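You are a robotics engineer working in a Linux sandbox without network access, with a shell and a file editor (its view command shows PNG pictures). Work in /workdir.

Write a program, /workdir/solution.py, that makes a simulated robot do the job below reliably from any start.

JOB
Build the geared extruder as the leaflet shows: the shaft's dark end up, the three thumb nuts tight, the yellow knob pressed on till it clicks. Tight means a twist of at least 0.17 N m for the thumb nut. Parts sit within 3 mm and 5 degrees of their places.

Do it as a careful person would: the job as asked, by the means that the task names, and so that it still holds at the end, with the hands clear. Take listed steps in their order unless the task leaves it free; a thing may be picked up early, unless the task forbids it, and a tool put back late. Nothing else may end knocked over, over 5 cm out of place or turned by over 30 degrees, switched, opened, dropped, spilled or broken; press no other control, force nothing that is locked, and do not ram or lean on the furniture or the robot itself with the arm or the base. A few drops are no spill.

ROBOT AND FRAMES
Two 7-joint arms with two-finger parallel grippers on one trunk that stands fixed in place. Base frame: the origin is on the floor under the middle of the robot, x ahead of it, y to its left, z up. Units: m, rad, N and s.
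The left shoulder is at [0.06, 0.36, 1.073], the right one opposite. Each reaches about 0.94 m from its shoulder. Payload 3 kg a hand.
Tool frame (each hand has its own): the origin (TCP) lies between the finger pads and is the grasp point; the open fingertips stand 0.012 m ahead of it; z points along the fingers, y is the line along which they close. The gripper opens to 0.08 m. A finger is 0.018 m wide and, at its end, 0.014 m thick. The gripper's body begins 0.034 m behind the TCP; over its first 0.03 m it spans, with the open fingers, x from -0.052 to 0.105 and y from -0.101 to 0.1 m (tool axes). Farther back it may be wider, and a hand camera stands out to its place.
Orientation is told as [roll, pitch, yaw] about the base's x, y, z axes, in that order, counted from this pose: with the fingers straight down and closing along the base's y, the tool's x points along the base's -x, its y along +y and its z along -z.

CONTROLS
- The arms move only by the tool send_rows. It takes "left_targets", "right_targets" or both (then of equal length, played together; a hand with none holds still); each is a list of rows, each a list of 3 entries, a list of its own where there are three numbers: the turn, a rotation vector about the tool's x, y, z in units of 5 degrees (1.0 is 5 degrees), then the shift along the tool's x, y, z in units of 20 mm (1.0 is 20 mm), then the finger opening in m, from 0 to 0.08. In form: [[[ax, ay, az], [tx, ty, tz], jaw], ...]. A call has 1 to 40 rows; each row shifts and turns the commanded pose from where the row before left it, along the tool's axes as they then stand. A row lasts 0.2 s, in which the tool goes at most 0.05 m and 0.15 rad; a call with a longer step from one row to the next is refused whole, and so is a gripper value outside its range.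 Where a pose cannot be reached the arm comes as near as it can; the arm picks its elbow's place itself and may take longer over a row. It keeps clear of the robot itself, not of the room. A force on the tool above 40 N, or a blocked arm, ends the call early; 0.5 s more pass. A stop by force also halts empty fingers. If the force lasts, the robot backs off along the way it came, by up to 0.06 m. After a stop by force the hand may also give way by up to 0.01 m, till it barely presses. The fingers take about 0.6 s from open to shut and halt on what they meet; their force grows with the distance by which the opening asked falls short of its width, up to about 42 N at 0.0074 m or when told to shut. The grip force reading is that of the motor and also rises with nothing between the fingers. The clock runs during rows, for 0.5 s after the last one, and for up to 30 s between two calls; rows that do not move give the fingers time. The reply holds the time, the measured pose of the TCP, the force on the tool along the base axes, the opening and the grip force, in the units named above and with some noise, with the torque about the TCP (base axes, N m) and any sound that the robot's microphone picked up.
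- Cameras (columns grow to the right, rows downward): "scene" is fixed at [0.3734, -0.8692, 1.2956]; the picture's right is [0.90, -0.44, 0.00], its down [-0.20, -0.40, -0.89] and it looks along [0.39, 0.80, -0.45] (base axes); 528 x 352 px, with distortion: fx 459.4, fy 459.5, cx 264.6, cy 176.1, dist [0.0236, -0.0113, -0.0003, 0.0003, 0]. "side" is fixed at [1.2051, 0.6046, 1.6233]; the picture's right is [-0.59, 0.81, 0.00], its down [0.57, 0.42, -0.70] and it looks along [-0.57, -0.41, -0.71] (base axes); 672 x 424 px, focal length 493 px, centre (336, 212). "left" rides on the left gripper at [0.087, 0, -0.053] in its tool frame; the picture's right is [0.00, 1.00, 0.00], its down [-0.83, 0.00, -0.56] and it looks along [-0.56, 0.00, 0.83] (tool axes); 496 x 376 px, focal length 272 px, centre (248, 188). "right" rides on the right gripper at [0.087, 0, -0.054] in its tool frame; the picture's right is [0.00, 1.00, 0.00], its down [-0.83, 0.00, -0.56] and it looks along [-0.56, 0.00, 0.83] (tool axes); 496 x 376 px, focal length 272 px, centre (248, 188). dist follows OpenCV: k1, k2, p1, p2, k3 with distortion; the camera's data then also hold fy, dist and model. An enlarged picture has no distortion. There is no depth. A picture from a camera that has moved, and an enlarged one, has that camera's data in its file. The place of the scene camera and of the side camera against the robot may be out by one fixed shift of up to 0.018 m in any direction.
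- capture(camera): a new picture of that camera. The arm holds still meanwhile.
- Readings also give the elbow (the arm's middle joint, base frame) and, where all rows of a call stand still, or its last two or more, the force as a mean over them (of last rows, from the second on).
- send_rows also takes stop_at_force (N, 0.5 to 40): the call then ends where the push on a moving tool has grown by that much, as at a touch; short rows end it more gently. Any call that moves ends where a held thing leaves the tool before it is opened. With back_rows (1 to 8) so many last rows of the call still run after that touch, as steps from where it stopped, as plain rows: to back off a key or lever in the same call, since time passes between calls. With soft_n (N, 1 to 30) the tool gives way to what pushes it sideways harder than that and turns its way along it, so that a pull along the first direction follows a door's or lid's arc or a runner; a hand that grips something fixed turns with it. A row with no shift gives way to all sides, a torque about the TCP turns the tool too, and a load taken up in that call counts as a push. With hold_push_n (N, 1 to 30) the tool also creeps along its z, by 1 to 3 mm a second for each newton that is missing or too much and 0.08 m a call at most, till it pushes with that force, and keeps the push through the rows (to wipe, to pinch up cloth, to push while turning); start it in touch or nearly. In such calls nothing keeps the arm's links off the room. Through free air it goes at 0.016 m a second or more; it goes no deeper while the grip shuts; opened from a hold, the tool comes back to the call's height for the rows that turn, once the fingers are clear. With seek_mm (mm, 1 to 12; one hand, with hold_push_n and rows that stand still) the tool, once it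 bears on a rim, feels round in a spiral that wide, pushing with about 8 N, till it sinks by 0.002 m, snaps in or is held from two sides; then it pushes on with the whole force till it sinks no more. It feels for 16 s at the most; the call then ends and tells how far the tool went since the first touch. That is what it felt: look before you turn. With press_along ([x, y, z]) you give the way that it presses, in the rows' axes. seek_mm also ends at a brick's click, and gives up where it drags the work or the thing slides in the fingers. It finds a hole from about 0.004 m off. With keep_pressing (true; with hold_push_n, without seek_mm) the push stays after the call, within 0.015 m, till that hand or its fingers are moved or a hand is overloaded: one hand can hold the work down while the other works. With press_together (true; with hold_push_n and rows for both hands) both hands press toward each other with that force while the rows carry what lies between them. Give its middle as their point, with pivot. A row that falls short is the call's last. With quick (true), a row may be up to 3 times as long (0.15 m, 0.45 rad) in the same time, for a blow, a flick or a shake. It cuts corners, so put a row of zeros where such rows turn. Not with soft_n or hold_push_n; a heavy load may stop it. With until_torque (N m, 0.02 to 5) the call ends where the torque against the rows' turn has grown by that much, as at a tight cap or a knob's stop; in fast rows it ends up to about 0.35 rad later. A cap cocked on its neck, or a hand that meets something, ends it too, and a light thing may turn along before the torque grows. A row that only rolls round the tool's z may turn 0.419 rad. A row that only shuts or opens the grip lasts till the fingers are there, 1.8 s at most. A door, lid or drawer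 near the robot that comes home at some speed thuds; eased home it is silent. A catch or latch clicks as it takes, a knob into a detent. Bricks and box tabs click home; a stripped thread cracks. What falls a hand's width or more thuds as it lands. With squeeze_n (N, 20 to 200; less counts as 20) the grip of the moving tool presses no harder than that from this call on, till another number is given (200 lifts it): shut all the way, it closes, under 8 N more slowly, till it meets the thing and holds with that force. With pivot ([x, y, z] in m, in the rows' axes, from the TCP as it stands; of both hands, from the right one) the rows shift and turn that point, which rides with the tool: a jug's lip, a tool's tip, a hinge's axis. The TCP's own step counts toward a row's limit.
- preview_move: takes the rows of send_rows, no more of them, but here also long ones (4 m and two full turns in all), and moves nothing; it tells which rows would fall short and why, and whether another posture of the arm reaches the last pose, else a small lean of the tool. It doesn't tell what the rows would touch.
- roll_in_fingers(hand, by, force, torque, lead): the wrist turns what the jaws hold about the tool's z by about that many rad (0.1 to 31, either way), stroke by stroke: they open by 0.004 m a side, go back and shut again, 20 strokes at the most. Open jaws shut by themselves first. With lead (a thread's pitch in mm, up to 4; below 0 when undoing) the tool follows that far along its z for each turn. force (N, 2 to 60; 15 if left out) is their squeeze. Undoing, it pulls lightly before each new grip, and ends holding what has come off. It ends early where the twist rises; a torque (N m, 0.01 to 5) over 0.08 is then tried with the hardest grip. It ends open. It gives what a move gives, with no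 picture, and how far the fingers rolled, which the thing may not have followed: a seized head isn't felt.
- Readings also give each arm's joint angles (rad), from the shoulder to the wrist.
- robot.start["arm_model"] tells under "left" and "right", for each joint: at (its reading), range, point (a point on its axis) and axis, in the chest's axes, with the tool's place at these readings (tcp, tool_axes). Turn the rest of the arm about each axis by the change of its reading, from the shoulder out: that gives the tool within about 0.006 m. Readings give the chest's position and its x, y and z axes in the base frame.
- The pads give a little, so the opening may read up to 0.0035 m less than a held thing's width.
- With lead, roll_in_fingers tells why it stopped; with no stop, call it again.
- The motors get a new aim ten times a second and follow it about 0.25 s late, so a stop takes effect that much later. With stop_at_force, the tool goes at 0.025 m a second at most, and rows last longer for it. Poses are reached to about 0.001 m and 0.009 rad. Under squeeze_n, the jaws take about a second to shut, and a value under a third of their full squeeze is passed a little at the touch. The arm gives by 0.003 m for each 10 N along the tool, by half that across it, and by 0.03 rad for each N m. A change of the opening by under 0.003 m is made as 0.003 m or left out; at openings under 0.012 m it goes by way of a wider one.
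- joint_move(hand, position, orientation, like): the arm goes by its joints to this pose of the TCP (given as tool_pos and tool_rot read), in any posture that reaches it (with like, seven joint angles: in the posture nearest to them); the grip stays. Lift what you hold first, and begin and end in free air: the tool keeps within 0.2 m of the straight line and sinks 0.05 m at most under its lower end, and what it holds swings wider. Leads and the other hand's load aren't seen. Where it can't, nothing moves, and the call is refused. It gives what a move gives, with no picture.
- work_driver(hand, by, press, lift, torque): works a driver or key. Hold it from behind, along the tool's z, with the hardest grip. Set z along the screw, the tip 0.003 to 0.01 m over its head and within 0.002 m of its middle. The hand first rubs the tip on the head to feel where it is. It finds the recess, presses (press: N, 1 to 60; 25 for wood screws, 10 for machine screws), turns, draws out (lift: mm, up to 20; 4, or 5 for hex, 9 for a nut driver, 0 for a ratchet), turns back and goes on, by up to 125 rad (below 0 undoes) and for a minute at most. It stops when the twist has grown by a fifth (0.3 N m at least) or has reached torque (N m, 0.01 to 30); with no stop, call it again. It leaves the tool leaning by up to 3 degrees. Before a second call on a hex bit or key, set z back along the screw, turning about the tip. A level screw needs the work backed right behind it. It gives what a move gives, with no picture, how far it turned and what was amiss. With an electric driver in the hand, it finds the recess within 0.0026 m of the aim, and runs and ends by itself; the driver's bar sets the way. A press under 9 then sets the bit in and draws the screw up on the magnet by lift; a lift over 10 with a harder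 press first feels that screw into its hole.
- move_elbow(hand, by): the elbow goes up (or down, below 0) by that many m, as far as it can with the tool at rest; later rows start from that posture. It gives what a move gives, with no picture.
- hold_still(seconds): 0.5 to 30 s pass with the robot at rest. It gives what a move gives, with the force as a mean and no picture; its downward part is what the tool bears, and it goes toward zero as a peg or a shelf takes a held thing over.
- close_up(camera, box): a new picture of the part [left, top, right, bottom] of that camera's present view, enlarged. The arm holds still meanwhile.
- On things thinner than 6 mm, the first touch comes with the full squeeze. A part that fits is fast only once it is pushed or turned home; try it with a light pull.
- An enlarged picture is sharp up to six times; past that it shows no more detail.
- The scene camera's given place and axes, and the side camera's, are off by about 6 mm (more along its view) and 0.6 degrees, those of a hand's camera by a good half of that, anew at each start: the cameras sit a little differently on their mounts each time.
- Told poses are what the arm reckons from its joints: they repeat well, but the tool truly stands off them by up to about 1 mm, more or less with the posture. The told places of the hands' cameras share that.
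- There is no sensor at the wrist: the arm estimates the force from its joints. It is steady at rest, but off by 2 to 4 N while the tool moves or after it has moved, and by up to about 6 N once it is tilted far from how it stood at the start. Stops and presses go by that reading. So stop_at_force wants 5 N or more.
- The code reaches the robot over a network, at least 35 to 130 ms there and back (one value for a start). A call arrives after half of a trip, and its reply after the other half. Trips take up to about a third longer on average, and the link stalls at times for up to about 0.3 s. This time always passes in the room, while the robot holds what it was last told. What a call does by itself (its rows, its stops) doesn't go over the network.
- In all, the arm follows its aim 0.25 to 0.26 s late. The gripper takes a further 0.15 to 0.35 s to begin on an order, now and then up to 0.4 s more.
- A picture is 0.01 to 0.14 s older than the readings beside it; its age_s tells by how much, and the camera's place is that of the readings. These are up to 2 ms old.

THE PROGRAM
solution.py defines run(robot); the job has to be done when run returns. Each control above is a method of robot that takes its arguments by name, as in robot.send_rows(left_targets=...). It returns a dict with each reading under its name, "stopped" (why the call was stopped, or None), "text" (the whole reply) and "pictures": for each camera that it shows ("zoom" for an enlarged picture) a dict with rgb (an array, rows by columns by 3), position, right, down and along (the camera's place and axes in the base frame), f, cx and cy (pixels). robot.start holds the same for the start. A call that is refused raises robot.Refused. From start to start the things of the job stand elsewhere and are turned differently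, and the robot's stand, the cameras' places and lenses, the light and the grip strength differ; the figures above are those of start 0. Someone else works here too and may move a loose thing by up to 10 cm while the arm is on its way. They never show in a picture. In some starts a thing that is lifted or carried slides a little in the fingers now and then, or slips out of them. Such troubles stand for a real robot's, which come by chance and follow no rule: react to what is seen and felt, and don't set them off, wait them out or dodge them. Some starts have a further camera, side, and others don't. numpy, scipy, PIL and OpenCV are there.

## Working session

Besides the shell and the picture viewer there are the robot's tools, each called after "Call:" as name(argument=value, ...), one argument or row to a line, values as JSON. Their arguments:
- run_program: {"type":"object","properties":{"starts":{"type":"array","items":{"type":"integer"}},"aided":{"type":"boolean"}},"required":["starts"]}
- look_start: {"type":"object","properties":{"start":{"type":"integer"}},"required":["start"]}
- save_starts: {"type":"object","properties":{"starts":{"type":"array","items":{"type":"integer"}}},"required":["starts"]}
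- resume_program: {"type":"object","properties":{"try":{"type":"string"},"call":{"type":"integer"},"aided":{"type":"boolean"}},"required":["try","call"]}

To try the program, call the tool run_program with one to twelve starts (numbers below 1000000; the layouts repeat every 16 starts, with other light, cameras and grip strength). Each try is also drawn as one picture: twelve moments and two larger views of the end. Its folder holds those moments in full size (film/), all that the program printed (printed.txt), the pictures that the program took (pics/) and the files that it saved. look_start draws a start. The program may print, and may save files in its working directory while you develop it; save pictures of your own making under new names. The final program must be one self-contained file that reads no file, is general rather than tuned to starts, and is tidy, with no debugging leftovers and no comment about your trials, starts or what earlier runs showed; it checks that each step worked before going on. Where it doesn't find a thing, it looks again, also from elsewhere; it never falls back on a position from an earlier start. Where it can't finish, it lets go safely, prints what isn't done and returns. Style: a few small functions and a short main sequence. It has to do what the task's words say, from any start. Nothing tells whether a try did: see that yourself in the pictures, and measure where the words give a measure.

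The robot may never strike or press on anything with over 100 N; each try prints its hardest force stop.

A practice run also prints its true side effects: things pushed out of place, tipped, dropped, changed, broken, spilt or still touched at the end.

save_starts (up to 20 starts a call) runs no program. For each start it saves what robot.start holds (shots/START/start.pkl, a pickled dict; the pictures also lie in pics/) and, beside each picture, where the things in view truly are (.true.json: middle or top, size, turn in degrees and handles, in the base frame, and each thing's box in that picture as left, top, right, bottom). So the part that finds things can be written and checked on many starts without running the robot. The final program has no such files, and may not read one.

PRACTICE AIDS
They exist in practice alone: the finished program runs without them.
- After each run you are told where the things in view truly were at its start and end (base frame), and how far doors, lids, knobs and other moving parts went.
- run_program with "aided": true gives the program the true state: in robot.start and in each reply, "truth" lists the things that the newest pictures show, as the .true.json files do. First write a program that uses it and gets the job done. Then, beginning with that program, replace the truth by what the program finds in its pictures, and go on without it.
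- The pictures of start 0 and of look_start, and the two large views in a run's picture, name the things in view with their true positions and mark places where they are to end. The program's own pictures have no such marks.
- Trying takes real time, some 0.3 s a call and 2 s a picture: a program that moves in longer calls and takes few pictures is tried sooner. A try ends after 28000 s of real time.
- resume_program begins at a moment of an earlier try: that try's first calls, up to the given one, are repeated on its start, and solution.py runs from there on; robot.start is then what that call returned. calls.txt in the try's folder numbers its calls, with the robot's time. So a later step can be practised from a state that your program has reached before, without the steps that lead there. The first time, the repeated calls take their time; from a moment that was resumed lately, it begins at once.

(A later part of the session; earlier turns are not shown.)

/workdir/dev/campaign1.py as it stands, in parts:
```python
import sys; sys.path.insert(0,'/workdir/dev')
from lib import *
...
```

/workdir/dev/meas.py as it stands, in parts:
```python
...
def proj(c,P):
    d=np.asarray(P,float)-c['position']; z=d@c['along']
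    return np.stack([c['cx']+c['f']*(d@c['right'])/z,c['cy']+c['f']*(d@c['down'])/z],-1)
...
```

View /workdir/pics/a.png

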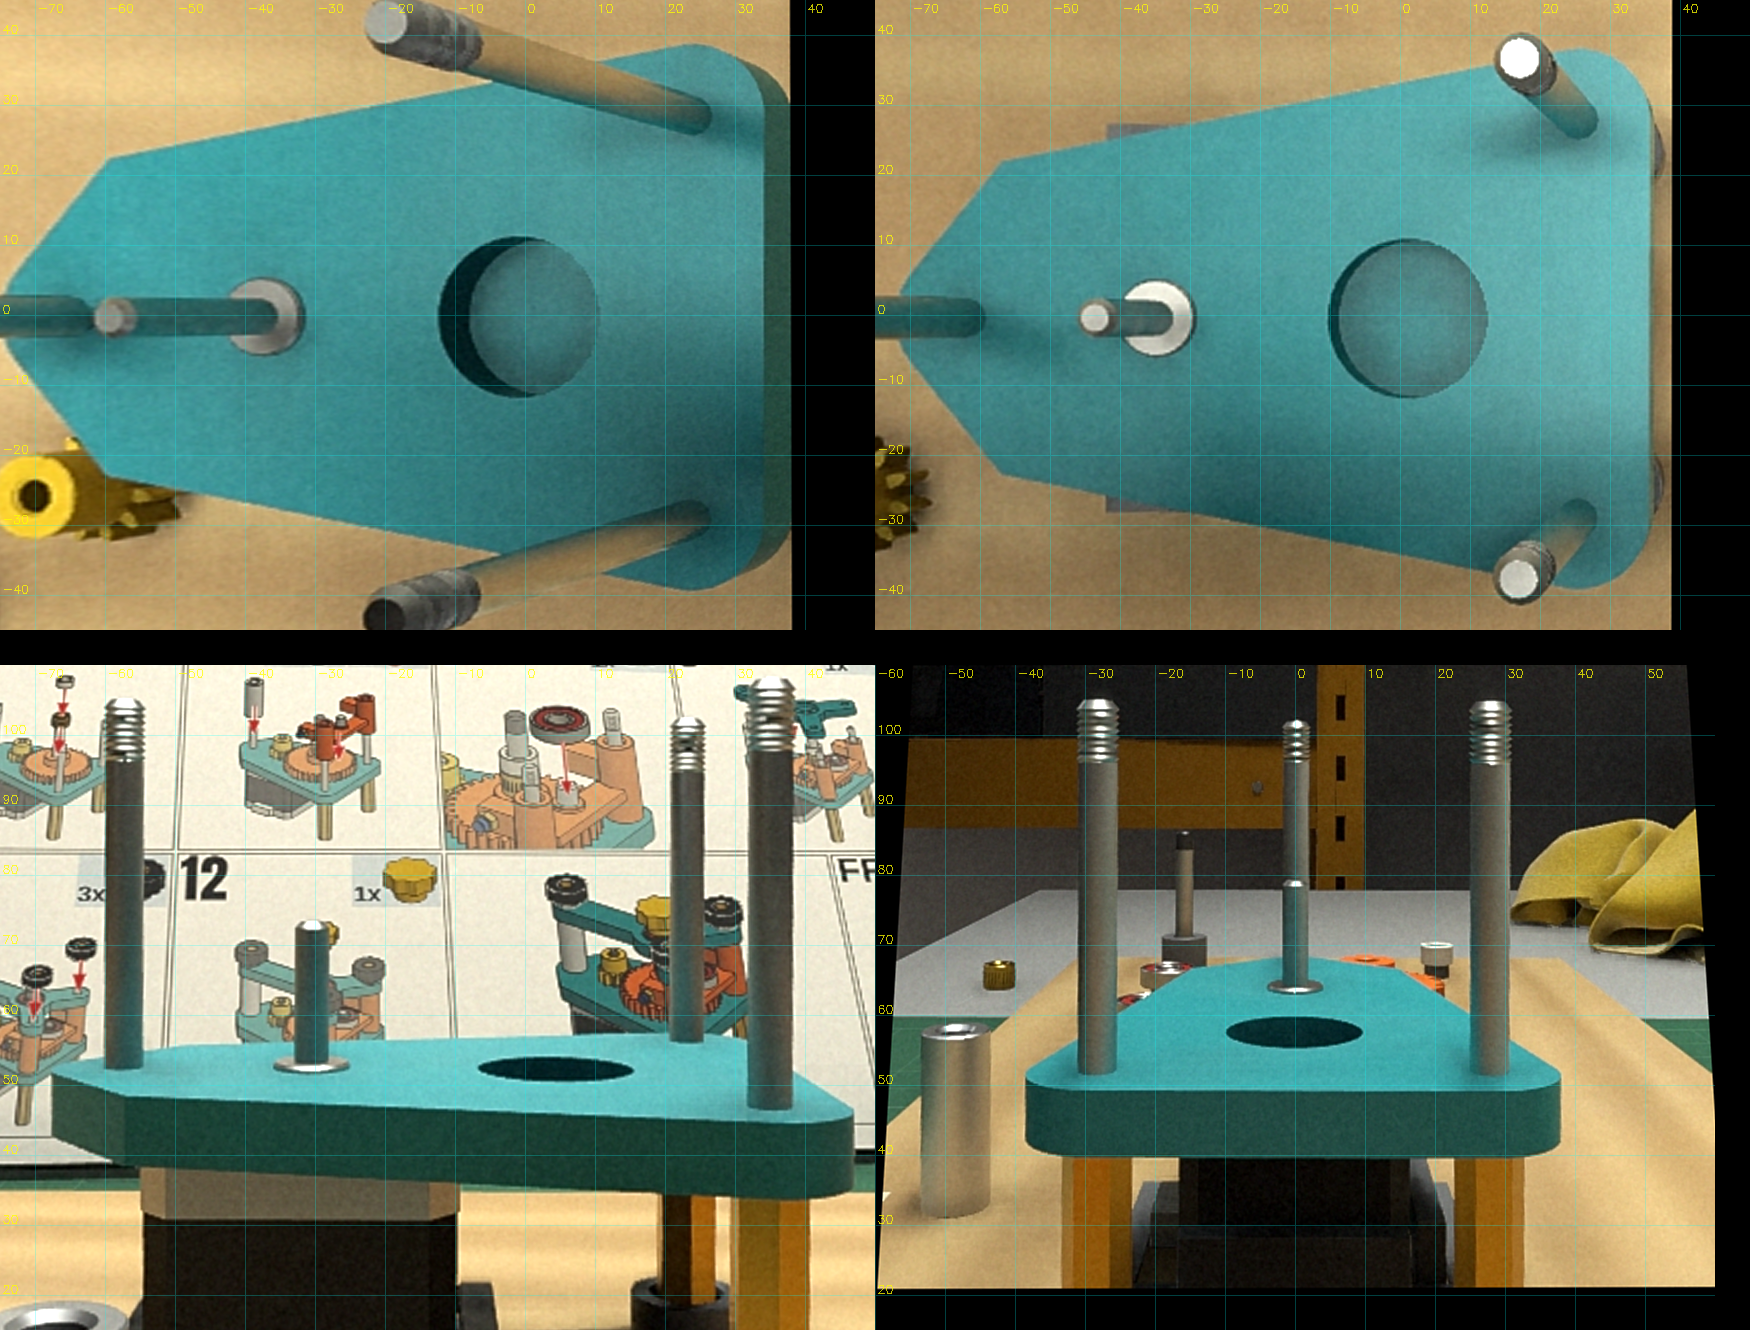

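```bash
cd /workdir; cat > dev/geo.py <<'EOF'
import cv2
import numpy as np
from numpy.linalg import inv, norm
from scipy.spatial.transform import Rotation

MM = 1e-3
X, Y, Z = np.eye(3)


def unit(v):
    return v / (norm(v, axis=-1, keepdims=True) + 1e-12)


def pose(at=(0, 0, 0), turn=(0, 0, 0)):
    T = np.eye(4)
    turn = np.asarray(turn, float)
    T[:3, :3] = turn if turn.ndim == 2 else Rotation.from_rotvec(turn).as_matrix()
    T[:3, 3] = at
    return T


def apply(T, points):
    return points @ T[:3, :3].T + T[:3, 3]


def turn_of(T):
    return Rotation.from_matrix(T[:3, :3]).as_rotvec()


def nudged(T, step):
    return pose(T[:3, 3] + step[:3], Rotation.from_rotvec(step[3:]).as_matrix() @ T[:3, :3])


def ring(n=32, radii=(1,), phases=None):
    phases = np.arange(len(radii)) / len(radii) if phases is None else np.array(phases)
    a = 2 * np.pi * (np.arange(n)[:, None] + phases).ravel() / n
    return np.tile(radii, n)[:, None] * np.c_[np.cos(a), np.sin(a)]


def hull(*discs):
    points = np.vstack([ring(24) * r + (x, y) for x, y, r in discs]).astype(np.float32)
    return cv2.convexHull(points)[:, 0].astype(float)


FACETS = np.vstack([np.c_[ring(24), np.zeros(24)], Z, -Z])


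def lathe(profile, outline=ring(), at=(0, 0, 0), turn=(0, 0, 0), solid=True):
    T = pose(np.array(at) * MM, turn)
    local = np.array([np.c_[outline * r, np.full(len(outline), z)] for r, z in profile]) * MM
    V = apply(T, local)
    W = np.roll(V, -1, 1)
    N = unit(np.cross(W[:-1] - V[1:], W[1:] - V[:-1]))
    edges = np.vstack([np.concatenate(e, -1).reshape(-1, 12) for e in (
        (V[1:-1], W[1:-1], N[:-1], N[1:]), (V[:-1], V[1:], np.roll(N, 1, 1), N))])
    normals = FACETS @ T[:3, :3].T
    planes = np.c_[normals, -(V.reshape(-1, 3) @ normals.T).max(0)]
    return edges[np.sum(edges[:, 6:9] * edges[:, 9:], 1) < 0.9999], planes if solid else None


def tube(r, z0, z1, bore=0, edge=0, lead=0, **place):
    mouth = [(0, z0)] if not bore else [(bore, (z0 + z1) / 2), (bore, z0 + lead), (bore + lead, z0)]
    half = mouth + [(r - edge, z0), (r, z0 + edge)]
    return lathe(list(dict.fromkeys(half + [(a, z0 + z1 - z) for a, z in half[::-1]][:-1])) + [(half[0][0], z0 + z1 - half[0][1])], **place)


def slab(outline, z0, z1, **place):
    middle = outline.mean(0)
    at = np.array(place.pop("at", (0, 0, 0))) + pose(turn=place.get("turn", (0, 0, 0)))[:3, :2] @ middle
    return lathe([(0, z0), (1, z0), (1, z1), (0, z1)], outline - middle, at, **place)


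def box(x0, x1, y0, y1, z0, z1, **place):
    return slab(np.array([(x0, y0), (x1, y0), (x1, y1), (x0, y1)], float), z0, z1, **place)


def mark(r, z, side=1, **place):
    return lathe([(r + .01, z), (r, z), (r, z - .01 * side)][::side], solid=False, **place)


def depth_in(planes, points):
    return -(planes[..., :3] @ points.T + planes[..., 3:]).max(1)


class Shape:
    def __init__(self, *pieces, spacing=1.0):
        self.planes = np.array([p for _, p in pieces if p is not None])
        rows = []
        for edges, own in pieces:
            a, b = edges[:, :3], edges[:, 3:6]
            length = norm(b - a, axis=1)
            count = np.ceil(length / (spacing * MM)).astype(int)
            k = np.repeat(np.arange(len(a)), count)
            share = (np.arange(len(k)) - (np.cumsum(count) - count)[k] + .5) / count[k]
            p, n1, n2 = a[k] + (b - a)[k] * share[:, None], edges[k, 6:9], edges[k, 9:]
            keep = np.ones(len(k), bool)
            others = np.array([q for _, q in pieces if q is not None and q is not own])
            if own is not None and len(others):
                u, v, w = ((depth_in(others, p + .2 * MM * unit(d)) > 0).any(0) for d in (n1 - n2, n2 - n1, n1 + n2))
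                keep = np.where(np.sum(n1 * n2, 1) > .8, ~w, (w == (u | v)) & ~(u & v))
            rows.append(np.c_[p, unit(b - a)[k], n1, n2, length[k] / count[k] / MM][keep])
        rows = np.vstack(rows)
        self.points, self.tangents, self.n1, self.n2 = np.split(rows[:, :12], 4, 1)
        self.weights = rows[:, 12]
        self.sharp = np.sum(self.n1 * self.n2, 1) < .8
        self.middle = (self.points.min(0) + self.points.max(0)) / 2
        self.radius = norm(self.points - self.middle, axis=1).max()

    def hides(self, points, eye, grow):
        start = (self.planes[..., :3] @ points.T + self.planes[..., 3:] - grow).astype(np.float32)
        end = (self.planes[..., :3] @ eye + self.planes[..., 3] - grow).astype(np.float32)[..., None]
        t = start / (start - end + 1e-12)
        enter = np.where(start > 0, np.where(end > 0, 2, t), 0).max(1)
        leave = np.where(end > 0, t, 1).min(1)
        return (enter < leave).any(0)

    def seen_from(self, eye):
        ray = eye - self.points
        f1, f2 = np.sum(ray * self.n1, 1) > 0, np.sum(ray * self.n2, 1) > 0
        k = np.flatnonzero((f1 != f2) | (self.sharp & f1))
        return k[~self.hides(self.points[k], eye, -.9 * MM)]


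class View:
    def __init__(self, picture, T):
        self.rgb, self.T, self.f = picture["rgb"], T, picture["f"]
        self.centre = np.array([picture["cx"], picture["cy"]]) - .5
        self.log = cv2.GaussianBlur(np.log(self.rgb.astype(np.float32) + 20), (0, 0), .8)
        self.blockers = []

    def project(self, points):
        q = apply(inv(self.T), points)
        return self.centre + self.f * q[..., :2] / np.maximum(q[..., 2:], MM)

    def holds(self, uv, margin=3):
        return np.all((uv >= margin) & (uv < np.array(self.rgb.shape[1::-1]) - 1 - margin), -1)

    def outline(self, shape, T, others=()):
        eye = self.T[:3, 3]
        k = shape.seen_from(apply(inv(T), eye))
        k = k[self.holds(self.project(apply(T, shape.points[k])))]
        for other, S in [*self.blockers, *others]:
            k = k[~other.hides(apply(inv(S) @ T, shape.points[k]), apply(inv(S), eye), .4 * MM)]
        points = apply(T, shape.points[k])
        uv = self.project(points)
        along = self.project(points + MM * shape.tangents[k] @ T[:3, :3].T) - uv
        return k, uv, unit(along), shape.weights[k] * norm(along, axis=1) * norm(points - eye, axis=1) / (self.f * MM)

    def edges_across(self, uv, along, reach):
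        across = np.c_[-along[:, 1], along[:, 0]]
        s = np.arange(-reach - 2, reach + 3)
        line = uv[:, None] + s[:, None] * across[:, None]
        grids = [(line + t * along[:, None]).astype(np.float32) for t in (-2, 0, 2)]
        strip = sum(cv2.remap(self.log, g, None, cv2.INTER_LINEAR, borderMode=cv2.BORDER_REPLICATE) for g in grids) / 3
        g = norm(strip[:, 2:] - strip[:, :-2], axis=2)
        left, mid, right = g[:, :-2], g[:, 1:-1], g[:, 2:]
        peak = (mid > left) & (mid >= right)
        offset = s[2:-2] + np.where(peak, .5 * (right - left) / (2 * mid - left - right + 1e-9), 0)
        return across, offset, peak * mid ** 2 / (mid ** 2 + .12 ** 2) * (mid > .04)


def normal_terms(view, shape, T, blur, others=()):
    k, uv, along, weight = view.outline(shape, T, others)
    if len(k) < 5:
        return np.zeros((0, 6)), np.zeros(0), np.zeros(0), 0, 0
    points = apply(T, shape.points[k])
    q = apply(inv(view.T), points)
    scale = view.f / q[:, 2]
    sigma = max(1., blur * np.median(scale))
    across, offset, strength = view.edges_across(uv, along, int(2.5 * sigma + 1))
    share = strength * np.exp(-.5 * (offset / sigma) ** 2)
    mass = share.sum(1)
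    miss = (share * offset).sum(1) / (mass + 1e-9) / scale
    normal = np.c_[across, -np.sum(across * q[:, :2], 1) / q[:, 2]] @ view.T[:3, :3].T
    J = np.c_[normal, np.cross(points - T[:3, 3], normal)]
    w = weight * mass / (mass + .3) / (sigma / scale + .3 * MM) ** 2
    return J, miss, w, np.sum(weight * share.max(1)), weight.sum()


def fit(views, shape, T, spread=(.005, .2), blurs=(2, 2, 1, 1, 1, .5, .5, .5, .25, .25, .25, .12, .12, .12), others=()):
    first = T
    prior = np.diag(np.repeat(spread, 3) ** -2.)
    for blur in blurs:
        A, b = prior.copy(), prior @ np.r_[first[:3, 3] - T[:3, 3], turn_of(first @ inv(T))]
        found = total = 0
        for view in views:
            J, miss, w, hit, length = normal_terms(view, shape, T, blur * MM, others)
            A, b = A + J.T @ (J * w[:, None]), b + J.T @ (w * miss)
            found, total = found + hit, total + length
        T = nudged(T, np.linalg.solve(A, b))
    return T, found / (total + 1e-9)
EOF
cat > dev/dbg.py <<'EOF'
import sys; sys.path.insert(0,'/workdir/dev')
import pickle, numpy as np, cv2
from PIL import Image
def load(n): return pickle.load(open(n+'.pkl','rb'))
def camT(c):
    from scipy.spatial.transform import Rotation
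    T=np.eye(4); T[:3,:3]=Rotation.from_matrix(np.c_[c['right'],c['down'],c['along']]).as_matrix(); T[:3,3]=c['position']; return T
def overlay(view,items,s=2,gain=1.3,rot=True,text=None):
    im=cv2.resize(np.clip(view.rgb*float(gain),0,255).astype('u1'),None,fx=s,fy=s,interpolation=cv2.INTER_CUBIC)
    for j,(shape,T) in enumerate(items):
        k,uv,al,w=view.outline(shape,T)[:4]
        for p in uv: cv2.circle(im,tuple(np.round(((p+.5)*s-.5)*16).astype(int)),int(8*s**.7),[(255,0,255),(0,255,0),(0,128,255)][j%3],-1,cv2.LINE_AA,4)
    im=np.ascontiguousarray(im[::-1,::-1]) if rot else im
    if text: cv2.putText(im,text,(4,16),0,.55,(0,0,0),3); cv2.putText(im,text,(4,16),0,.55,(255,255,255),1)
    return im
def tile(ims,out='/workdir/pics/a.png',cols=3):
    w=max(i.shape[1] for i in ims); h=max(i.shape[0] for i in ims)
    W=np.zeros((h*((len(ims)+cols-1)//cols),w*cols,3),'u1')
    for k,i in enumerate(ims): W[h*(k//cols):h*(k//cols)+i.shape[0],w*(k%cols):w*(k%cols)+i.shape[1]]=i
    Image.fromarray(W).save(out)
def tune(G,build,params,views,Ts,fixed=(),rounds=6,blurs=(.5,.5,.3,.3,.2,.2,.12,.12,.12,.12),pose_spread=(.004,.05)):
    """refine the dimensions of a parametric shape; every view has its own pose"""
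    params=dict(params); free=[k for k in params if k not in fixed]
    for blur in blurs:
        S=build(**params); n=len(free); A=np.eye(n)/(1.)**2; b=np.zeros(n); D=[]
        from scipy.spatial import cKDTree
        for key in free:
            S2=build(**{**params,key:params[key]+.02})
            _,i=cKDTree(np.c_[S2.points,S2.tangents*1e-3,S2.n1*1e-3,S2.n2*1e-3]).query(np.c_[S.points,S.tangents*1e-3,S.n1*1e-3,S.n2*1e-3])
            d=S2.points[i]-S.points; d-=S.tangents*np.sum(d*S.tangents,1)[:,None]; d[np.linalg.norm(d,axis=1)>1e-4]=0
            D.append(d/.02)
        D=np.array(D); keep=[]; sc=[]
        for v,T in zip(views,Ts):
            k=v.outline(S,T)[0]; J,m,w,hit,tot=G.normal_terms(v,S,T,blur*1e-3)[:5]; sc.append(hit/tot)
            Jp=np.einsum('pnk,nk->np',D[:,k]@T[:3,:3].T,J[:,:3])
            H=J.T@(J*w[:,None])+np.diag(np.repeat(pose_spread,3)**-2.); B=J.T@(Jp*w[:,None]); g=J.T@(w*m); Hi=np.linalg.inv(H)
            A+=Jp.T@(Jp*w[:,None])-B.T@Hi@B; b+=Jp.T@(w*m)-B.T@Hi@g; keep.append((Hi,B,g))
        x=np.linalg.solve(A,b)
        for j,key in enumerate(free): params[key]+=x[j]
        Ts=[G.nudged(T,Hi@(g-B@x)) for T,(Hi,B,g) in zip(Ts,keep)]
    sd=np.sqrt(np.diag(np.linalg.inv(A)))
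    print({k:'%.2f(%.2f)'%(params[k],s) for k,s in zip(free,sd)},np.round(sc,2))
    return params,Ts
EOF
cat > dev/m_base.py <<'EOF'
from dbg import *
import geo as G
from geo import *
np.set_printoptions(precision=4,suppress=True,linewidth=150)
def base(px=25,py=28,qx=-62,R=10,Rq=9.5,cx=-57.5,cy=22.3,t=10,pr=2.75,H=53,mx=-35,mr=2.5,mh=20,wr=5.5,wh=.6,pocket=11.3,ch=1):
    posts=[lathe([(0,0),(pr,0),(pr,H-ch),(pr-ch,H),(0,H)],ring(16),at=(x,y,0)) for x,y in ((px,py),(px,-py),(qx,0))]
    return Shape(slab(hull((px,py,R),(px,-py,R),(qx,0,Rq),(cx,cy,0),(cx,-cy,0)),-t,0),*posts,mark(pocket,0),
                 tube(wr,0,wh,at=(mx,0,0)),lathe([(0,wh),(mr,wh),(mr,mh-.8),(mr-.8,mh),(0,mh)],ring(16),at=(mx,0,0)))
import inspect
P={k:v.default for k,v in inspect.signature(base).parameters.items()}
d='/workdir/runs/006_start8/'
names=[f'c{i}' for i in range(12)]+[f'd{i}' for i in range(5)]
views=[View(load(d+n),camT(load(d+n))) for n in names]
S=base(); T0=pose([.795,-.11,.798],[0,0,-np.pi/2]); Ts=[]
import time; t=time.time()
for n,v in zip(names,views):
    T,s=fit([v],S,T0,(.005,.02),blurs=(4,4,3,3,2,2,1,1,1,.5,.5,.5,.25,.25,.25)); Ts.append(T)
print(time.time()-t)
P,Ts=tune(G,base,P,views,Ts,fixed=('py',))
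P,Ts=tune(G,base,P,views,Ts,fixed=('py',),blurs=[.15]*8)
for n,v,T in zip(names,views,Ts): print(n,(T[:3,3]-T0[:3,3])*1e3,np.degrees(turn_of(T@inv(T0))))
S=base(**P)
tile([overlay(v,[(S,T)],s=1.5) for v,T in list(zip(views,Ts))[0:12:3]],cols=2)
EOF
cd dev; python3 m_base.py
```

```text
1.2918627262115479
{'px': '23.96(0.05)', 'qx': '-61.92(0.07)', 'R': '9.93(0.03)', 'Rq': '9.99(0.05)', 'cx': '-56.93(0.09)', 'cy': '21.97(0.04)', 't': '9.04(0.04)', 'pr': '2.79(0.01)', 'H': '52.61(0.06)', 'mx': '-34.98(0.06)', 'mr': '2.46(0.03)', 'mh': '21.01(0.07)', 'wr': '5.11(0.03)', 'wh': '1.02(0.06)', 'pocket': '11.20(0.03)', 'ch': '0.95(0.04)'} [0.84 0.83 0.58 0.84 0.86 0.82 0.76 0.76 0.76 0.87 0.83 0.87 0.89 0.87 0.85 0.88 0.89]
{'px': '23.96(0.05)', 'qx': '-61.91(0.07)', 'R': '9.93(0.03)', 'Rq': '9.99(0.05)', 'cx': '-56.93(0.09)', 'cy': '21.97(0.04)', 't': '9.04(0.04)', 'pr': '2.79(0.01)', 'H': '52.61(0.06)', 'mx': '-34.98(0.06)', 'mr': '2.46(0.03)', 'mh': '21.01(0.07)', 'wr': '5.11(0.03)', 'wh': '1.03(0.06)', 'pocket': '11.20(0.03)', 'ch': '0.96(0.04)'} [0.84 0.83 0.58 0.84 0.86 0.82 0.76 0.76 0.76 0.87 0.83 0.87 0.89 0.87 0.85 0.88 0.88]
c0 [ 2.6135 -3.5848  1.5381] [ 0.2704  0.0211 -0.0211]
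c1 [ 2.1471 -4.0162  2.4592] [0.231  0.0555 0.011 ]
c2 [ 8.3682 -1.972   1.9692] [-0.2849 -0.4122 -3.0559]
c3 [ 0.8873 -3.8387  2.956 ] [0.19   0.0906 0.0845]
c4 [-0.321  -4.2281  3.1455] [0.02   0.1545 0.0549]
c5 [-0.2079 -2.4125  1.7064] [ 0.0643  0.1432 -0.0595]
c6 [-0.447  -1.8257  0.4229] [ 0.4696 -0.0286 -0.138 ]
c7 [-0.3293 -1.8333  0.4834] [ 0.4388  0.0017 -0.1361]
c8 [-0.1825 -1.7722  0.7091] [ 0.4331 -0.0074 -0.1409]
c9 [ 2.6171 -6.1643  1.827 ] [ 0.1886 -0.0745 -0.0399]
c10 [ 1.5774 -5.2047  2.9316] [ 0.1496 -0.1711  0.0027]
c11 [ 1.3842 -6.8251  2.1476] [ 0.0419 -0.0837  0.007 ]
d0 [-0.4342 -1.0353 -1.4117] [ 0.084  -0.1418  0.0538]
d1 [ 1.88   -1.0774 -2.3446] [ 0.0073 -0.245   0.1563]
d2 [ 3.068  -2.9253 -2.4458] [-0.155  -0.0759  0.1643]
d3 [ 2.8274 -2.2796 -1.8246] [-0.1511 -0.1232  0.0941]
d4 [-0.0501 -1.0978 -1.9287] [ 0.0799 -0.1533  0.0715]
```

View /workdir/pics/a.png

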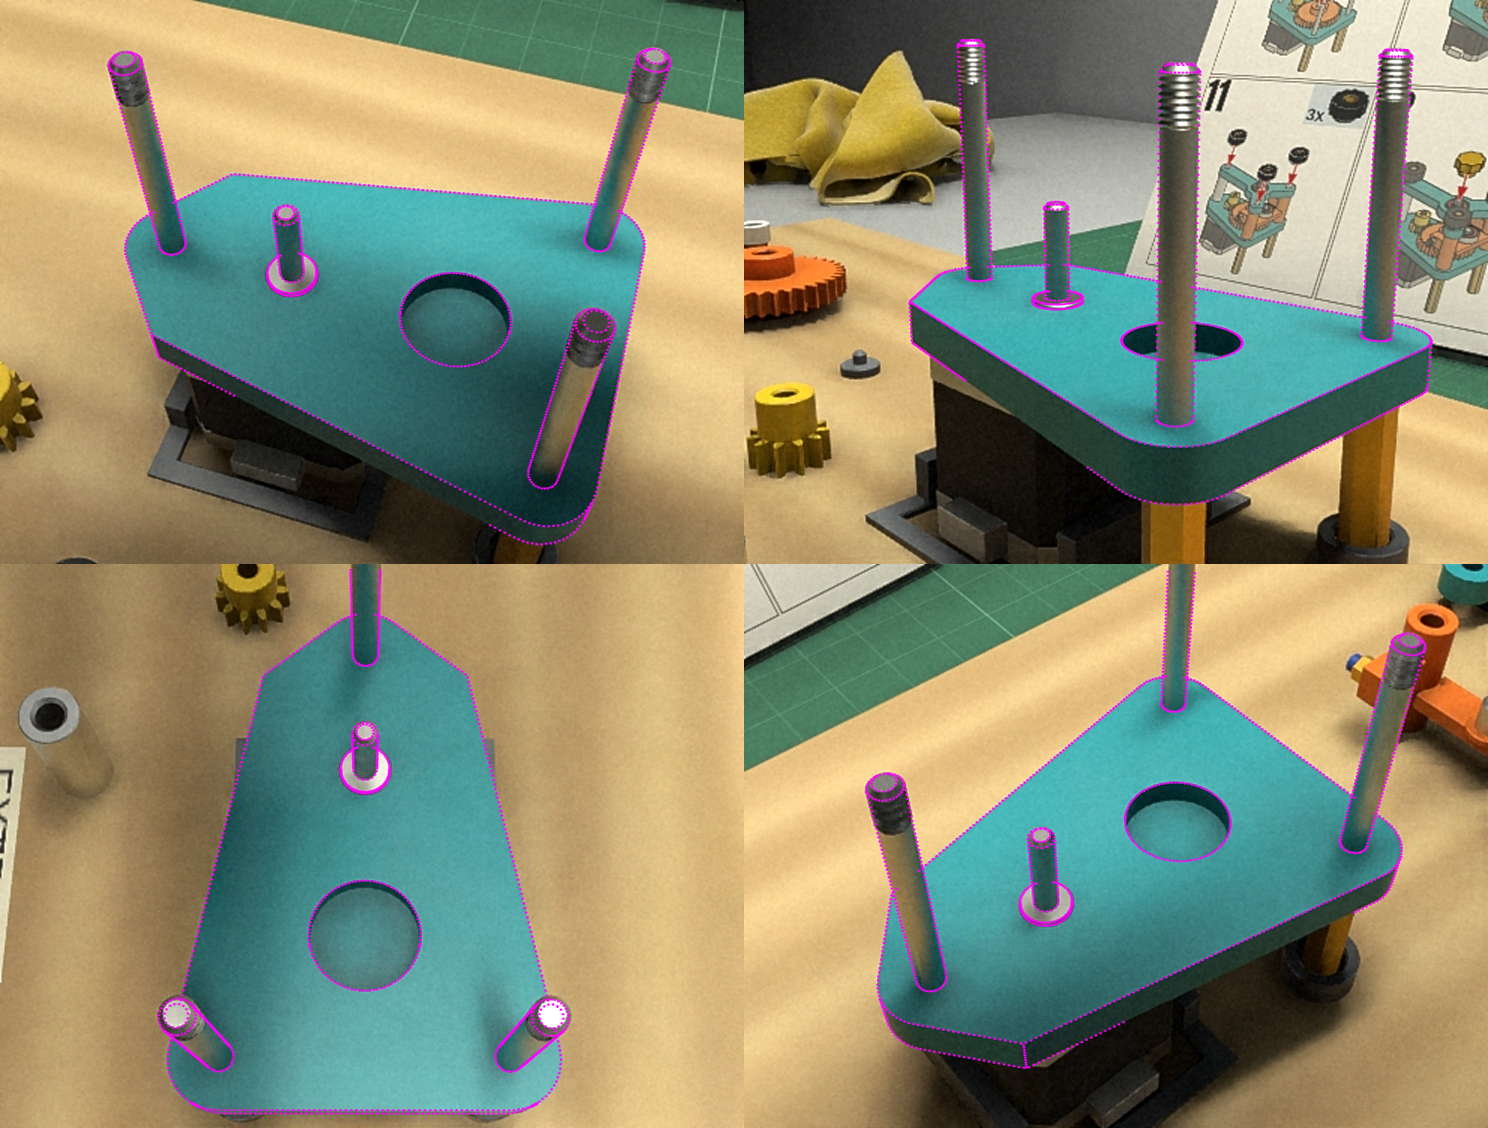

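```bash
cd /workdir/dev; cat > m_he.py <<'EOF'
from dbg import *
import geo as G, glob
from geo import *
from scipy.optimize import least_squares
np.set_printoptions(precision=3,suppress=True,linewidth=150)
d='/workdir/runs/006_start8/'
for h in ('left','right'):
    M=[]
    for f in glob.glob(d+'*.pkl'):
        c=load(f[:-4])
        if c['hand']==h:
            m=inv(pose(c['p'],c['R']))@camT(c); M.append(np.r_[m[:3,3]*1e3,turn_of(m)*1e3])
    print(h,np.mean(M,0),np.std(M,0))
for s in range(4):
    st=pickle.load(open(f'/workdir/shots/{s}/start.pkl','rb'))
    for h in ('left','right'):
        T=pose(st[h+'_tool_pos'],Rotation.from_euler('xyz',st[h+'_tool_rot']).as_matrix()@np.diag([-1,1,-1])); m=inv(T)@camT(st['pictures'][h]); print(s,h,m[:3,3]*1e3,turn_of(m)*1e3)
posts=[lathe([(0,0),(2.8,0),(2.8,51.7),(1.8,52.7),(0,52.7)],ring(16),at=(x,y,0)) for x,y in ((24,28),(24,-28),(-62,0))]
S=Shape(slab(hull((24,28,10),(24,-28,10),(-62,0,10),(-57,22,0),(-57,-22,0)),-9,0),*posts,mark(11.2,0),tube(5.1,0,1,at=(-35,0,0)),lathe([(0,1),(2.5,1),(2.5,20.2),(1.7,21),(0,21)],ring(16),at=(-35,0,0)))
T0=pose([.795,-.113,.799],[0,0,-np.pi/2]); out={}
for h,names in (('right',[f'c{i}' for i in range(12) if i!=2]),('left',[f'd{i}' for i in range(5)])):
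    C=[];B=[]
    for n in names:
        v=View(load(d+n),camT(load(d+n))); T,s=fit([v],S,T0,(.005,.02),blurs=(4,4,3,3,2,2,1,1,1,.5,.5,.5,.25,.25,.25,.12,.12,.12)); C.append(v.T); B.append(inv(v.T)@T)
    def res(x):
        E=pose(x[:3],x[3:6]); W=nudged(T0,x[6:]); r=[]
        for c,b in zip(C,B):
            T=c@E@b; r+=[(T[:3,3]-W[:3,3])/.0005,turn_of(T@inv(W))/.002]
        return np.concatenate(r+[x[:3]/.003,x[3:6]/.006])
    o=least_squares(res,np.zeros(12),x_scale=1e-3); print(h,'cam',o.x[:3]*1e3,np.degrees(o.x[3:6]),'base',o.x[6:9]*1e3+T0[:3,3]*1e3,np.degrees(o.x[9:]))
    print(o.fun[:-6].reshape(-1,6)*[.5,.5,.5,.115,.115,.115]); out[h]=pose(o.x[:3],o.x[3:6])
pickle.dump(out,open('he8.pkl','wb'))
EOF
python3 m_he.py
```

```text
left [  86.135    0.663  -53.328 -467.959 -467.014 1519.906] [0.131 0.177 0.213 0.737 0.764 0.7  ]
right [  87.287   -0.994  -52.871 -468.31  -467.539 1519.758] [0.131 0.17  0.182 0.618 0.925 0.601]
0 left [ 86.207   0.907 -53.526] [-468.641 -468.94  1517.379]
0 right [ 87.4  -0.9 -52.9] [-468.557 -468.13  1518.952]
1 left [ 85.894   0.6   -53.272] [-467.366 -468.47  1519.191]
1 right [ 87.3  -0.8 -52.9] [-467.917 -468.999 1519.024]
2 left [ 86.3   0.5 -53.3] [-467.616 -469.025 1520.296]
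2 right [ 87.402  -0.925 -52.6  ] [-467.134 -469.831 1521.116]
3 left [ 86.1   0.8 -53.3] [-467.8   -467.899 1519.433]
3 right [ 87.3  -0.7 -52.8] [-467.875 -467.145 1518.588]
right cam [-0.545 -2.915 -0.521] [ 0.094  0.006 -0.127] base [ 795.268 -114.996  797.814] [0.173 0.03  0.06 ]
[[-0.134  0.069  0.054  0.036  0.047  0.036]
 [ 0.193 -0.109  0.112 -0.051  0.09   0.031]
 [ 0.191 -0.055  0.131 -0.141  0.043  0.038]
 [-0.034 -0.21   0.21  -0.252  0.     0.023]
 [ 0.101 -0.068  0.009 -0.206  0.047 -0.013]
 [-0.138 -0.015 -0.33   0.237 -0.083 -0.07 ]
 [-0.046 -0.026 -0.278  0.215 -0.072 -0.072]
 [-0.005  0.02  -0.045  0.201 -0.039 -0.069]
 [ 0.001  0.127  0.096  0.049  0.013  0.02 ]
 [ 0.049  0.154  0.074 -0.04  -0.055  0.029]
 [-0.178  0.114 -0.032 -0.048  0.009  0.046]]
left cam [-2.194  2.82  -0.354] [ 0.175 -0.101 -0.098] base [ 795.563 -113.925  797.728] [0.028 0.042 0.107]
[[-0.103 -0.158  0.085  0.007  0.016 -0.007]
 [ 0.348  0.379  0.04  -0.003 -0.065  0.037]
 [ 0.06  -0.044 -0.11  -0.017  0.042  0.002]
 [-0.153 -0.062  0.026 -0.    -0.002 -0.015]
 [-0.152 -0.116 -0.041  0.013  0.009 -0.017]]
```

```bash
cd /workdir/dev; cat > m_parts.py <<'EOF'
from dbg import *
import geo as G, glob, inspect, sys
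from geo import *
np.set_printoptions(precision=3,suppress=True,linewidth=150)
d='/workdir/runs/006_start8/'; he=pickle.load(open('he8.pkl','rb'))
def V(n):
    c=load(d+n); return View(c,camT(c)@he[c['hand']])
def arm(x,y,w): return hull((0,0,w),(x,y,w))
def cover(py=28,px=24,qx=-62,w=8.5,hub=14.5,t=9,pocket=11.2,hole=3.1,inner=8,deep=5):
    holes=((px,py),(px,-py),(qx,0))
    P=[tube(hub,0,t),mark(pocket,t)]
    for x,y in holes:
        L=np.hypot(x,y); P+=[slab(hull((3,0,w),(L,0,w)),0,t,turn=(0,0,np.arctan2(y,x))),mark(hole,t,at=(x,y,0))]
    return Shape(*P)
def idler(py=28,r=7,H=37,bore=3.1,lead=1,e=.4,bx0=-6,bx1=6,bz0=11,bz1=16,pinx=-5,pr=4,ph=27,wr=6.3,wh=17.5,kx0=-21,ky=6,kz0=18,kz1=30,fx=-17,fz=24,nr=4.6,nl=38,tl=42,tr=2.6):
    P=[box(bx0,bx1,-py+5,py-5,bz0,bz1),tube(wr,bz1,wh,at=(pinx,0,0)),lathe([(0,wh),(pr,wh),(pr,ph-1),(pr-1,ph),(0,ph)],at=(pinx,0,0))]
    for s in (1,-1):
        P+=[tube(r,0,H,bore,e,lead,at=(0,s*py,0)),box(kx0,-3,s*py-ky,s*py+ky,kz0,kz1),
            slab(ring(6)[:,::-1][::-1]*nr,py+ky,nl,at=(fx,0,fz),turn=(-s*np.pi/2,0,0)),tube(tr,nl,tl,at=(fx,0,fz),turn=(-s*np.pi/2,0,0))]
    return Shape(*P)
def lobed(n,r,deep): return ring(n,r-deep*(1-np.cos(np.arange(4)*np.pi/2))/2)
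def knob(r=13,deep=2,H=17,h=8,hub=8): return Shape(slab(lobed(8,r,deep),h,H),tube(hub,0,h))
def nut(r=12,deep=1.3,H=14,h=5,hub=7,ins=4.5,bore=3.6): return Shape(slab(lobed(12,r,deep),h,H),tube(hub,0,h),mark(ins,H+.3),mark(bore,H+.3))
def spacer(r=7,H=37,bore=3.1,e=.4,lead=1): return Shape(tube(r,0,H,bore,e,lead))
def teeth(n,tip,root,a,b): return ring(n,(root,tip,tip,root),(-b,-a,a,b))
def pinion(tip=9.4,root=6.2,a=.08,b=.3,h=9,H=18,hub=6.8,bore=2.7,e=.4,lead=.7): return Shape(slab(teeth(11,tip,root,a,b),0,h),tube(hub,h,H,bore,e,lead))
def gear(tip=27.4,root=24.3,a=.1,b=.35,h=8,H=16,hub=9.5,bore=4.2,e=.4,lead=.8,n=37): return Shape(slab(teeth(int(n),tip,root,a,b),0,h),tube(hub,h,H,bore,e,lead))
def bearing(r=11,H=7,bore=4.2,e=.4,lead=.6,s0=5.9,s1=9.4): return Shape(tube(r,0,H,bore,e,lead),mark(s0,H),mark(s1,H))
def sleeve(r=7,H=8,bore=4.3,e=.4,lead=.9): return Shape(tube(r,0,H,bore,e,lead))
def roller(r=7,H=11,bore=4.3,e=.4,lead=.9): return Shape(tube(r,0,H,bore,e,lead))
def shaft(r=3.9,H=62,e=1,dark=53): return Shape(tube(r,0,H,0,e),mark(r+.02,dark))
jobs=dict(cover=(cover,['cover0','cover1','cover2'],[.835,-.34,.759],-90,('py','deep','inner')),
 idler=(idler,['idler0','idler1','idler2','idler3'],[.785,-.2265,.7488],-90,('py',)),
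 knob=(knob,['knob0','knob1','knob2'],[.699,-.335,.7488],-25,('r',)),
 nut=(nut,['nut0','nut1','nut2'],[.693,-.382,.7488],-107,('r',)),
 spacer=(spacer,['spacer0','spacer1'],[.724,-.062,.7488],0,('H',)),
 pinion=(pinion,['pinion0','pinion1'],[.765,-.013,.7488],-134,('H',)),
 gear=(gear,['gear1'],[.82,.11,.755],-90,('tip','n')),
 bearing=(bearing,['bearing0','bearing1'],[.745,.085,.755],0,('r',)),
 sleeve=(sleeve,['sleeve0','sleeve1'],[.855,.195,.755],0,('r',)),
 shaft=(shaft,['shaft0','shaft1'],[.745,.205,.749],0,('H',)))
ims=[]
for nm in sys.argv[1:]:
    f,names,at,yaw,fixed=jobs[nm]; views=[V(n) for n in names]
    P={k:v.default for k,v in inspect.signature(f).parameters.items()}; S=f()
    T,s=fit(views,S,pose(at,[0,0,np.radians(yaw)]),(.002,.02),blurs=(1.5,1.5,1,1,1,.5,.5,.5,.25,.25,.25)); print(nm,T[:3,3]*1e3,np.degrees(turn_of(T)),s)
    P,Ts=tune(G,f,P,views,[T]*len(views),fixed=fixed,pose_spread=(.0003,.01),blurs=(.8,.8,.8,.5,.5,.5,.3,.3,.2,.2,.12,.12,.12,.12))
    S=f(**P); T,s=fit(views,S,T,(.002,.05),blurs=(.5,.5,.5,.25,.25,.25,.12,.12)); print('   ',T[:3,3]*1e3,np.degrees(turn_of(T)),s,[(t[:3,3]-T[:3,3])*1e3 for t in Ts])
    ims+=[overlay(v,[(S,t)],s=1) for v,t in zip(views,Ts)]
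tile(ims,cols=4)
EOF
python3 m_parts.py cover idler knob nut spacer pinion gear bearing sleeve shaft
```

```text
cover [ 834.856 -343.048  759.033] [  0.303  -0.067 -89.899] 0.4912547393982953
{'px': '23.97(0.10)', 'qx': '-61.98(0.16)', 'w': '8.99(0.03)', 'hub': '16.99(0.07)', 't': '9.01(0.06)', 'pocket': '11.17(0.07)', 'hole': '3.30(0.07)'} [0.92 0.93 0.9 ]
    [ 835.07  -343.023  758.942] [  0.112   0.128 -89.863] 0.7413737457281143 [array([-0.122, -0.152, -0.326]), array([ 0.468, -0.15 , -0.036]), array([ 0.234, -0.114,  0.029])]
idler [ 785.36  -227.127  748.807] [ -0.068  -0.244 -90.09 ] 0.4611460822570288
{'r': '6.94(0.03)', 'H': '36.51(0.08)', 'bore': '3.33(0.06)', 'lead': '0.83(0.07)', 'e': '-0.06(0.05)', 'bx0': '-6.91(0.09)', 'bx1': '5.96(0.08)', 'bz0': '12.05(0.11)', 'bz1': '16.63(0.09)', 'pinx': '-4.28(0.08)', 'pr': '3.90(0.05)', 'ph': '27.90(0.12)', 'wr': '5.95(0.07)', 'wh': '18.44(0.12)', 'kx0': '-20.87(0.09)', 'ky': '4.91(0.05)', 'kz0': '17.05(0.13)', 'kz1': '27.65(0.11)', 'fx': '-16.04(0.08)', 'fz': '22.58(0.11)', 'nr': '4.21(0.07)', 'nl': '37.10(0.08)', 'tl': '39.85(0.10)', 'tr': '2.76(0.08)'} [0.76 0.71 0.76 0.63]
    [ 785.295 -227.113  749.046] [ -0.078  -0.098 -89.946] 0.5547906045309758 [array([-0.113, -0.138,  0.035]), array([-0.174, -0.137,  0.112]), array([0.029, 0.118, 0.238]), array([ 0.114,  0.104, -0.301])]
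knob [ 699.259 -335.422  749.104] [  0.898  -0.918 -24.904] 0.4784718125949796
{'deep': '1.44(0.08)', 'H': '17.05(0.13)', 'h': '7.86(0.12)', 'hub': '7.65(0.12)'} [0.39 0.51 0.48]
    [ 699.399 -335.476  749.038] [  0.016  -0.875 -24.719] 0.40233505482847537 [array([-0.217,  0.157,  1.102]), array([-0.837, -0.277, -0.193]), array([-0.077, -0.12 ,  0.302])]
nut [ 693.126 -382.235  748.874] [   0.108    0.36  -106.684] 0.6059402097254436
{'deep': '0.92(0.07)', 'H': '13.84(0.12)', 'h': '4.83(0.13)', 'hub': '6.92(0.13)', 'ins': '3.97(0.09)', 'bore': '3.97(0.09)'} [0.64 0.52 0.64]
    [ 693.104 -382.28   749.07 ] [  -0.27    -0.046 -106.112] 0.46665636728978444 [array([ 0.034,  0.243, -0.16 ]), array([-0.402, -0.129, -0.238]), array([ 0.156, -0.083,  0.08 ])]
spacer [723.87  -61.882 749.022] [0.138 0.146 0.009] 0.7819659307992695
{'r': '7.02(0.04)', 'bore': '3.29(0.10)', 'e': '0.03(0.07)', 'lead': '0.03(0.12)'} [0.74 0.73]
    [723.973 -61.871 749.086] [ 0.199 -0.416  0.612] 0.6920897206554781 [array([ 0.067, -0.061, -0.19 ]), array([0.167, 0.016, 0.016])]
pinion [764.821 -13.116 748.039] [  -2.075    0.51  -133.454] 0.49748083195280074
{'tip': '9.78(0.05)', 'root': '6.93(0.15)', 'a': '0.09(0.02)', 'b': '0.33(0.03)', 'h': '8.26(0.10)', 'hub': '7.02(0.06)', 'bore': '2.68(0.11)', 'e': '0.03(0.08)', 'lead': '0.06(0.13)'} [0.68 0.59]
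    [765.047 -13.118 748.634] [  -0.941    0.128 -133.603] 0.5907994652863446 [array([ 0.314,  0.147, -0.395]), array([ 0.049, -0.027, -0.119])]
gear [819.42  111.094 755.446] [  1.452  -0.266 -87.949] 0.5312815532024752
{'root': '24.59(0.15)', 'a': '0.04(0.01)', 'b': '0.39(0.04)', 'h': '8.24(0.11)', 'H': '15.97(0.13)', 'hub': '9.82(0.10)', 'bore': '3.71(0.21)', 'e': '0.06(0.10)', 'lead': '0.22(0.18)'} [0.53]
    [818.978 111.352 755.452] [  1.403   0.119 -87.347] 0.5325012351374592 [array([ 0.155,  0.065, -0.062])]
bearing [745.119  85.665 755.345] [0.059 0.749 0.06 ] 0.8205483471237441
{'H': '6.93(0.11)', 'bore': '4.12(0.09)', 'e': '0.12(0.06)', 'lead': '0.61(0.10)', 's0': '6.02(0.09)', 's1': '9.29(0.07)'} [0.7  0.67]
    [745.058  85.658 755.424] [0.14  1.177 0.421] 0.6750221097858137 [array([ 0.253, -0.062, -0.838]), array([0.056, 0.086, 0.02 ])]
sleeve [855.143 196.183 754.534] [ 0.158 -0.378 -0.072] 0.6115444966794207
{'H': '7.59(0.15)', 'bore': '4.07(0.09)', 'e': '-0.02(0.06)', 'lead': '0.11(0.12)'} [0.83 0.72]
    [855.111 196.144 754.813] [ 0.103 -0.823 -0.347] 0.6289227402905305 [array([ 0.064, -0.025, -0.323]), array([ 0.311,  0.116, -0.013])]
shaft [745.443 206.035 749.298] [ 0.092 -0.052 -0.021] 0.6360771909785701
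{'r': '3.90(0.04)', 'e': '0.88(0.11)', 'dark': '53.99(0.21)'} [0.75 0.68]
    [745.489 206.07  749.289] [ 0.147 -0.242 -0.16 ] 0.6425635533250565 [array([-0.008, -0.211, -0.012]), array([ 0.115,  0.005, -0.045])]
```

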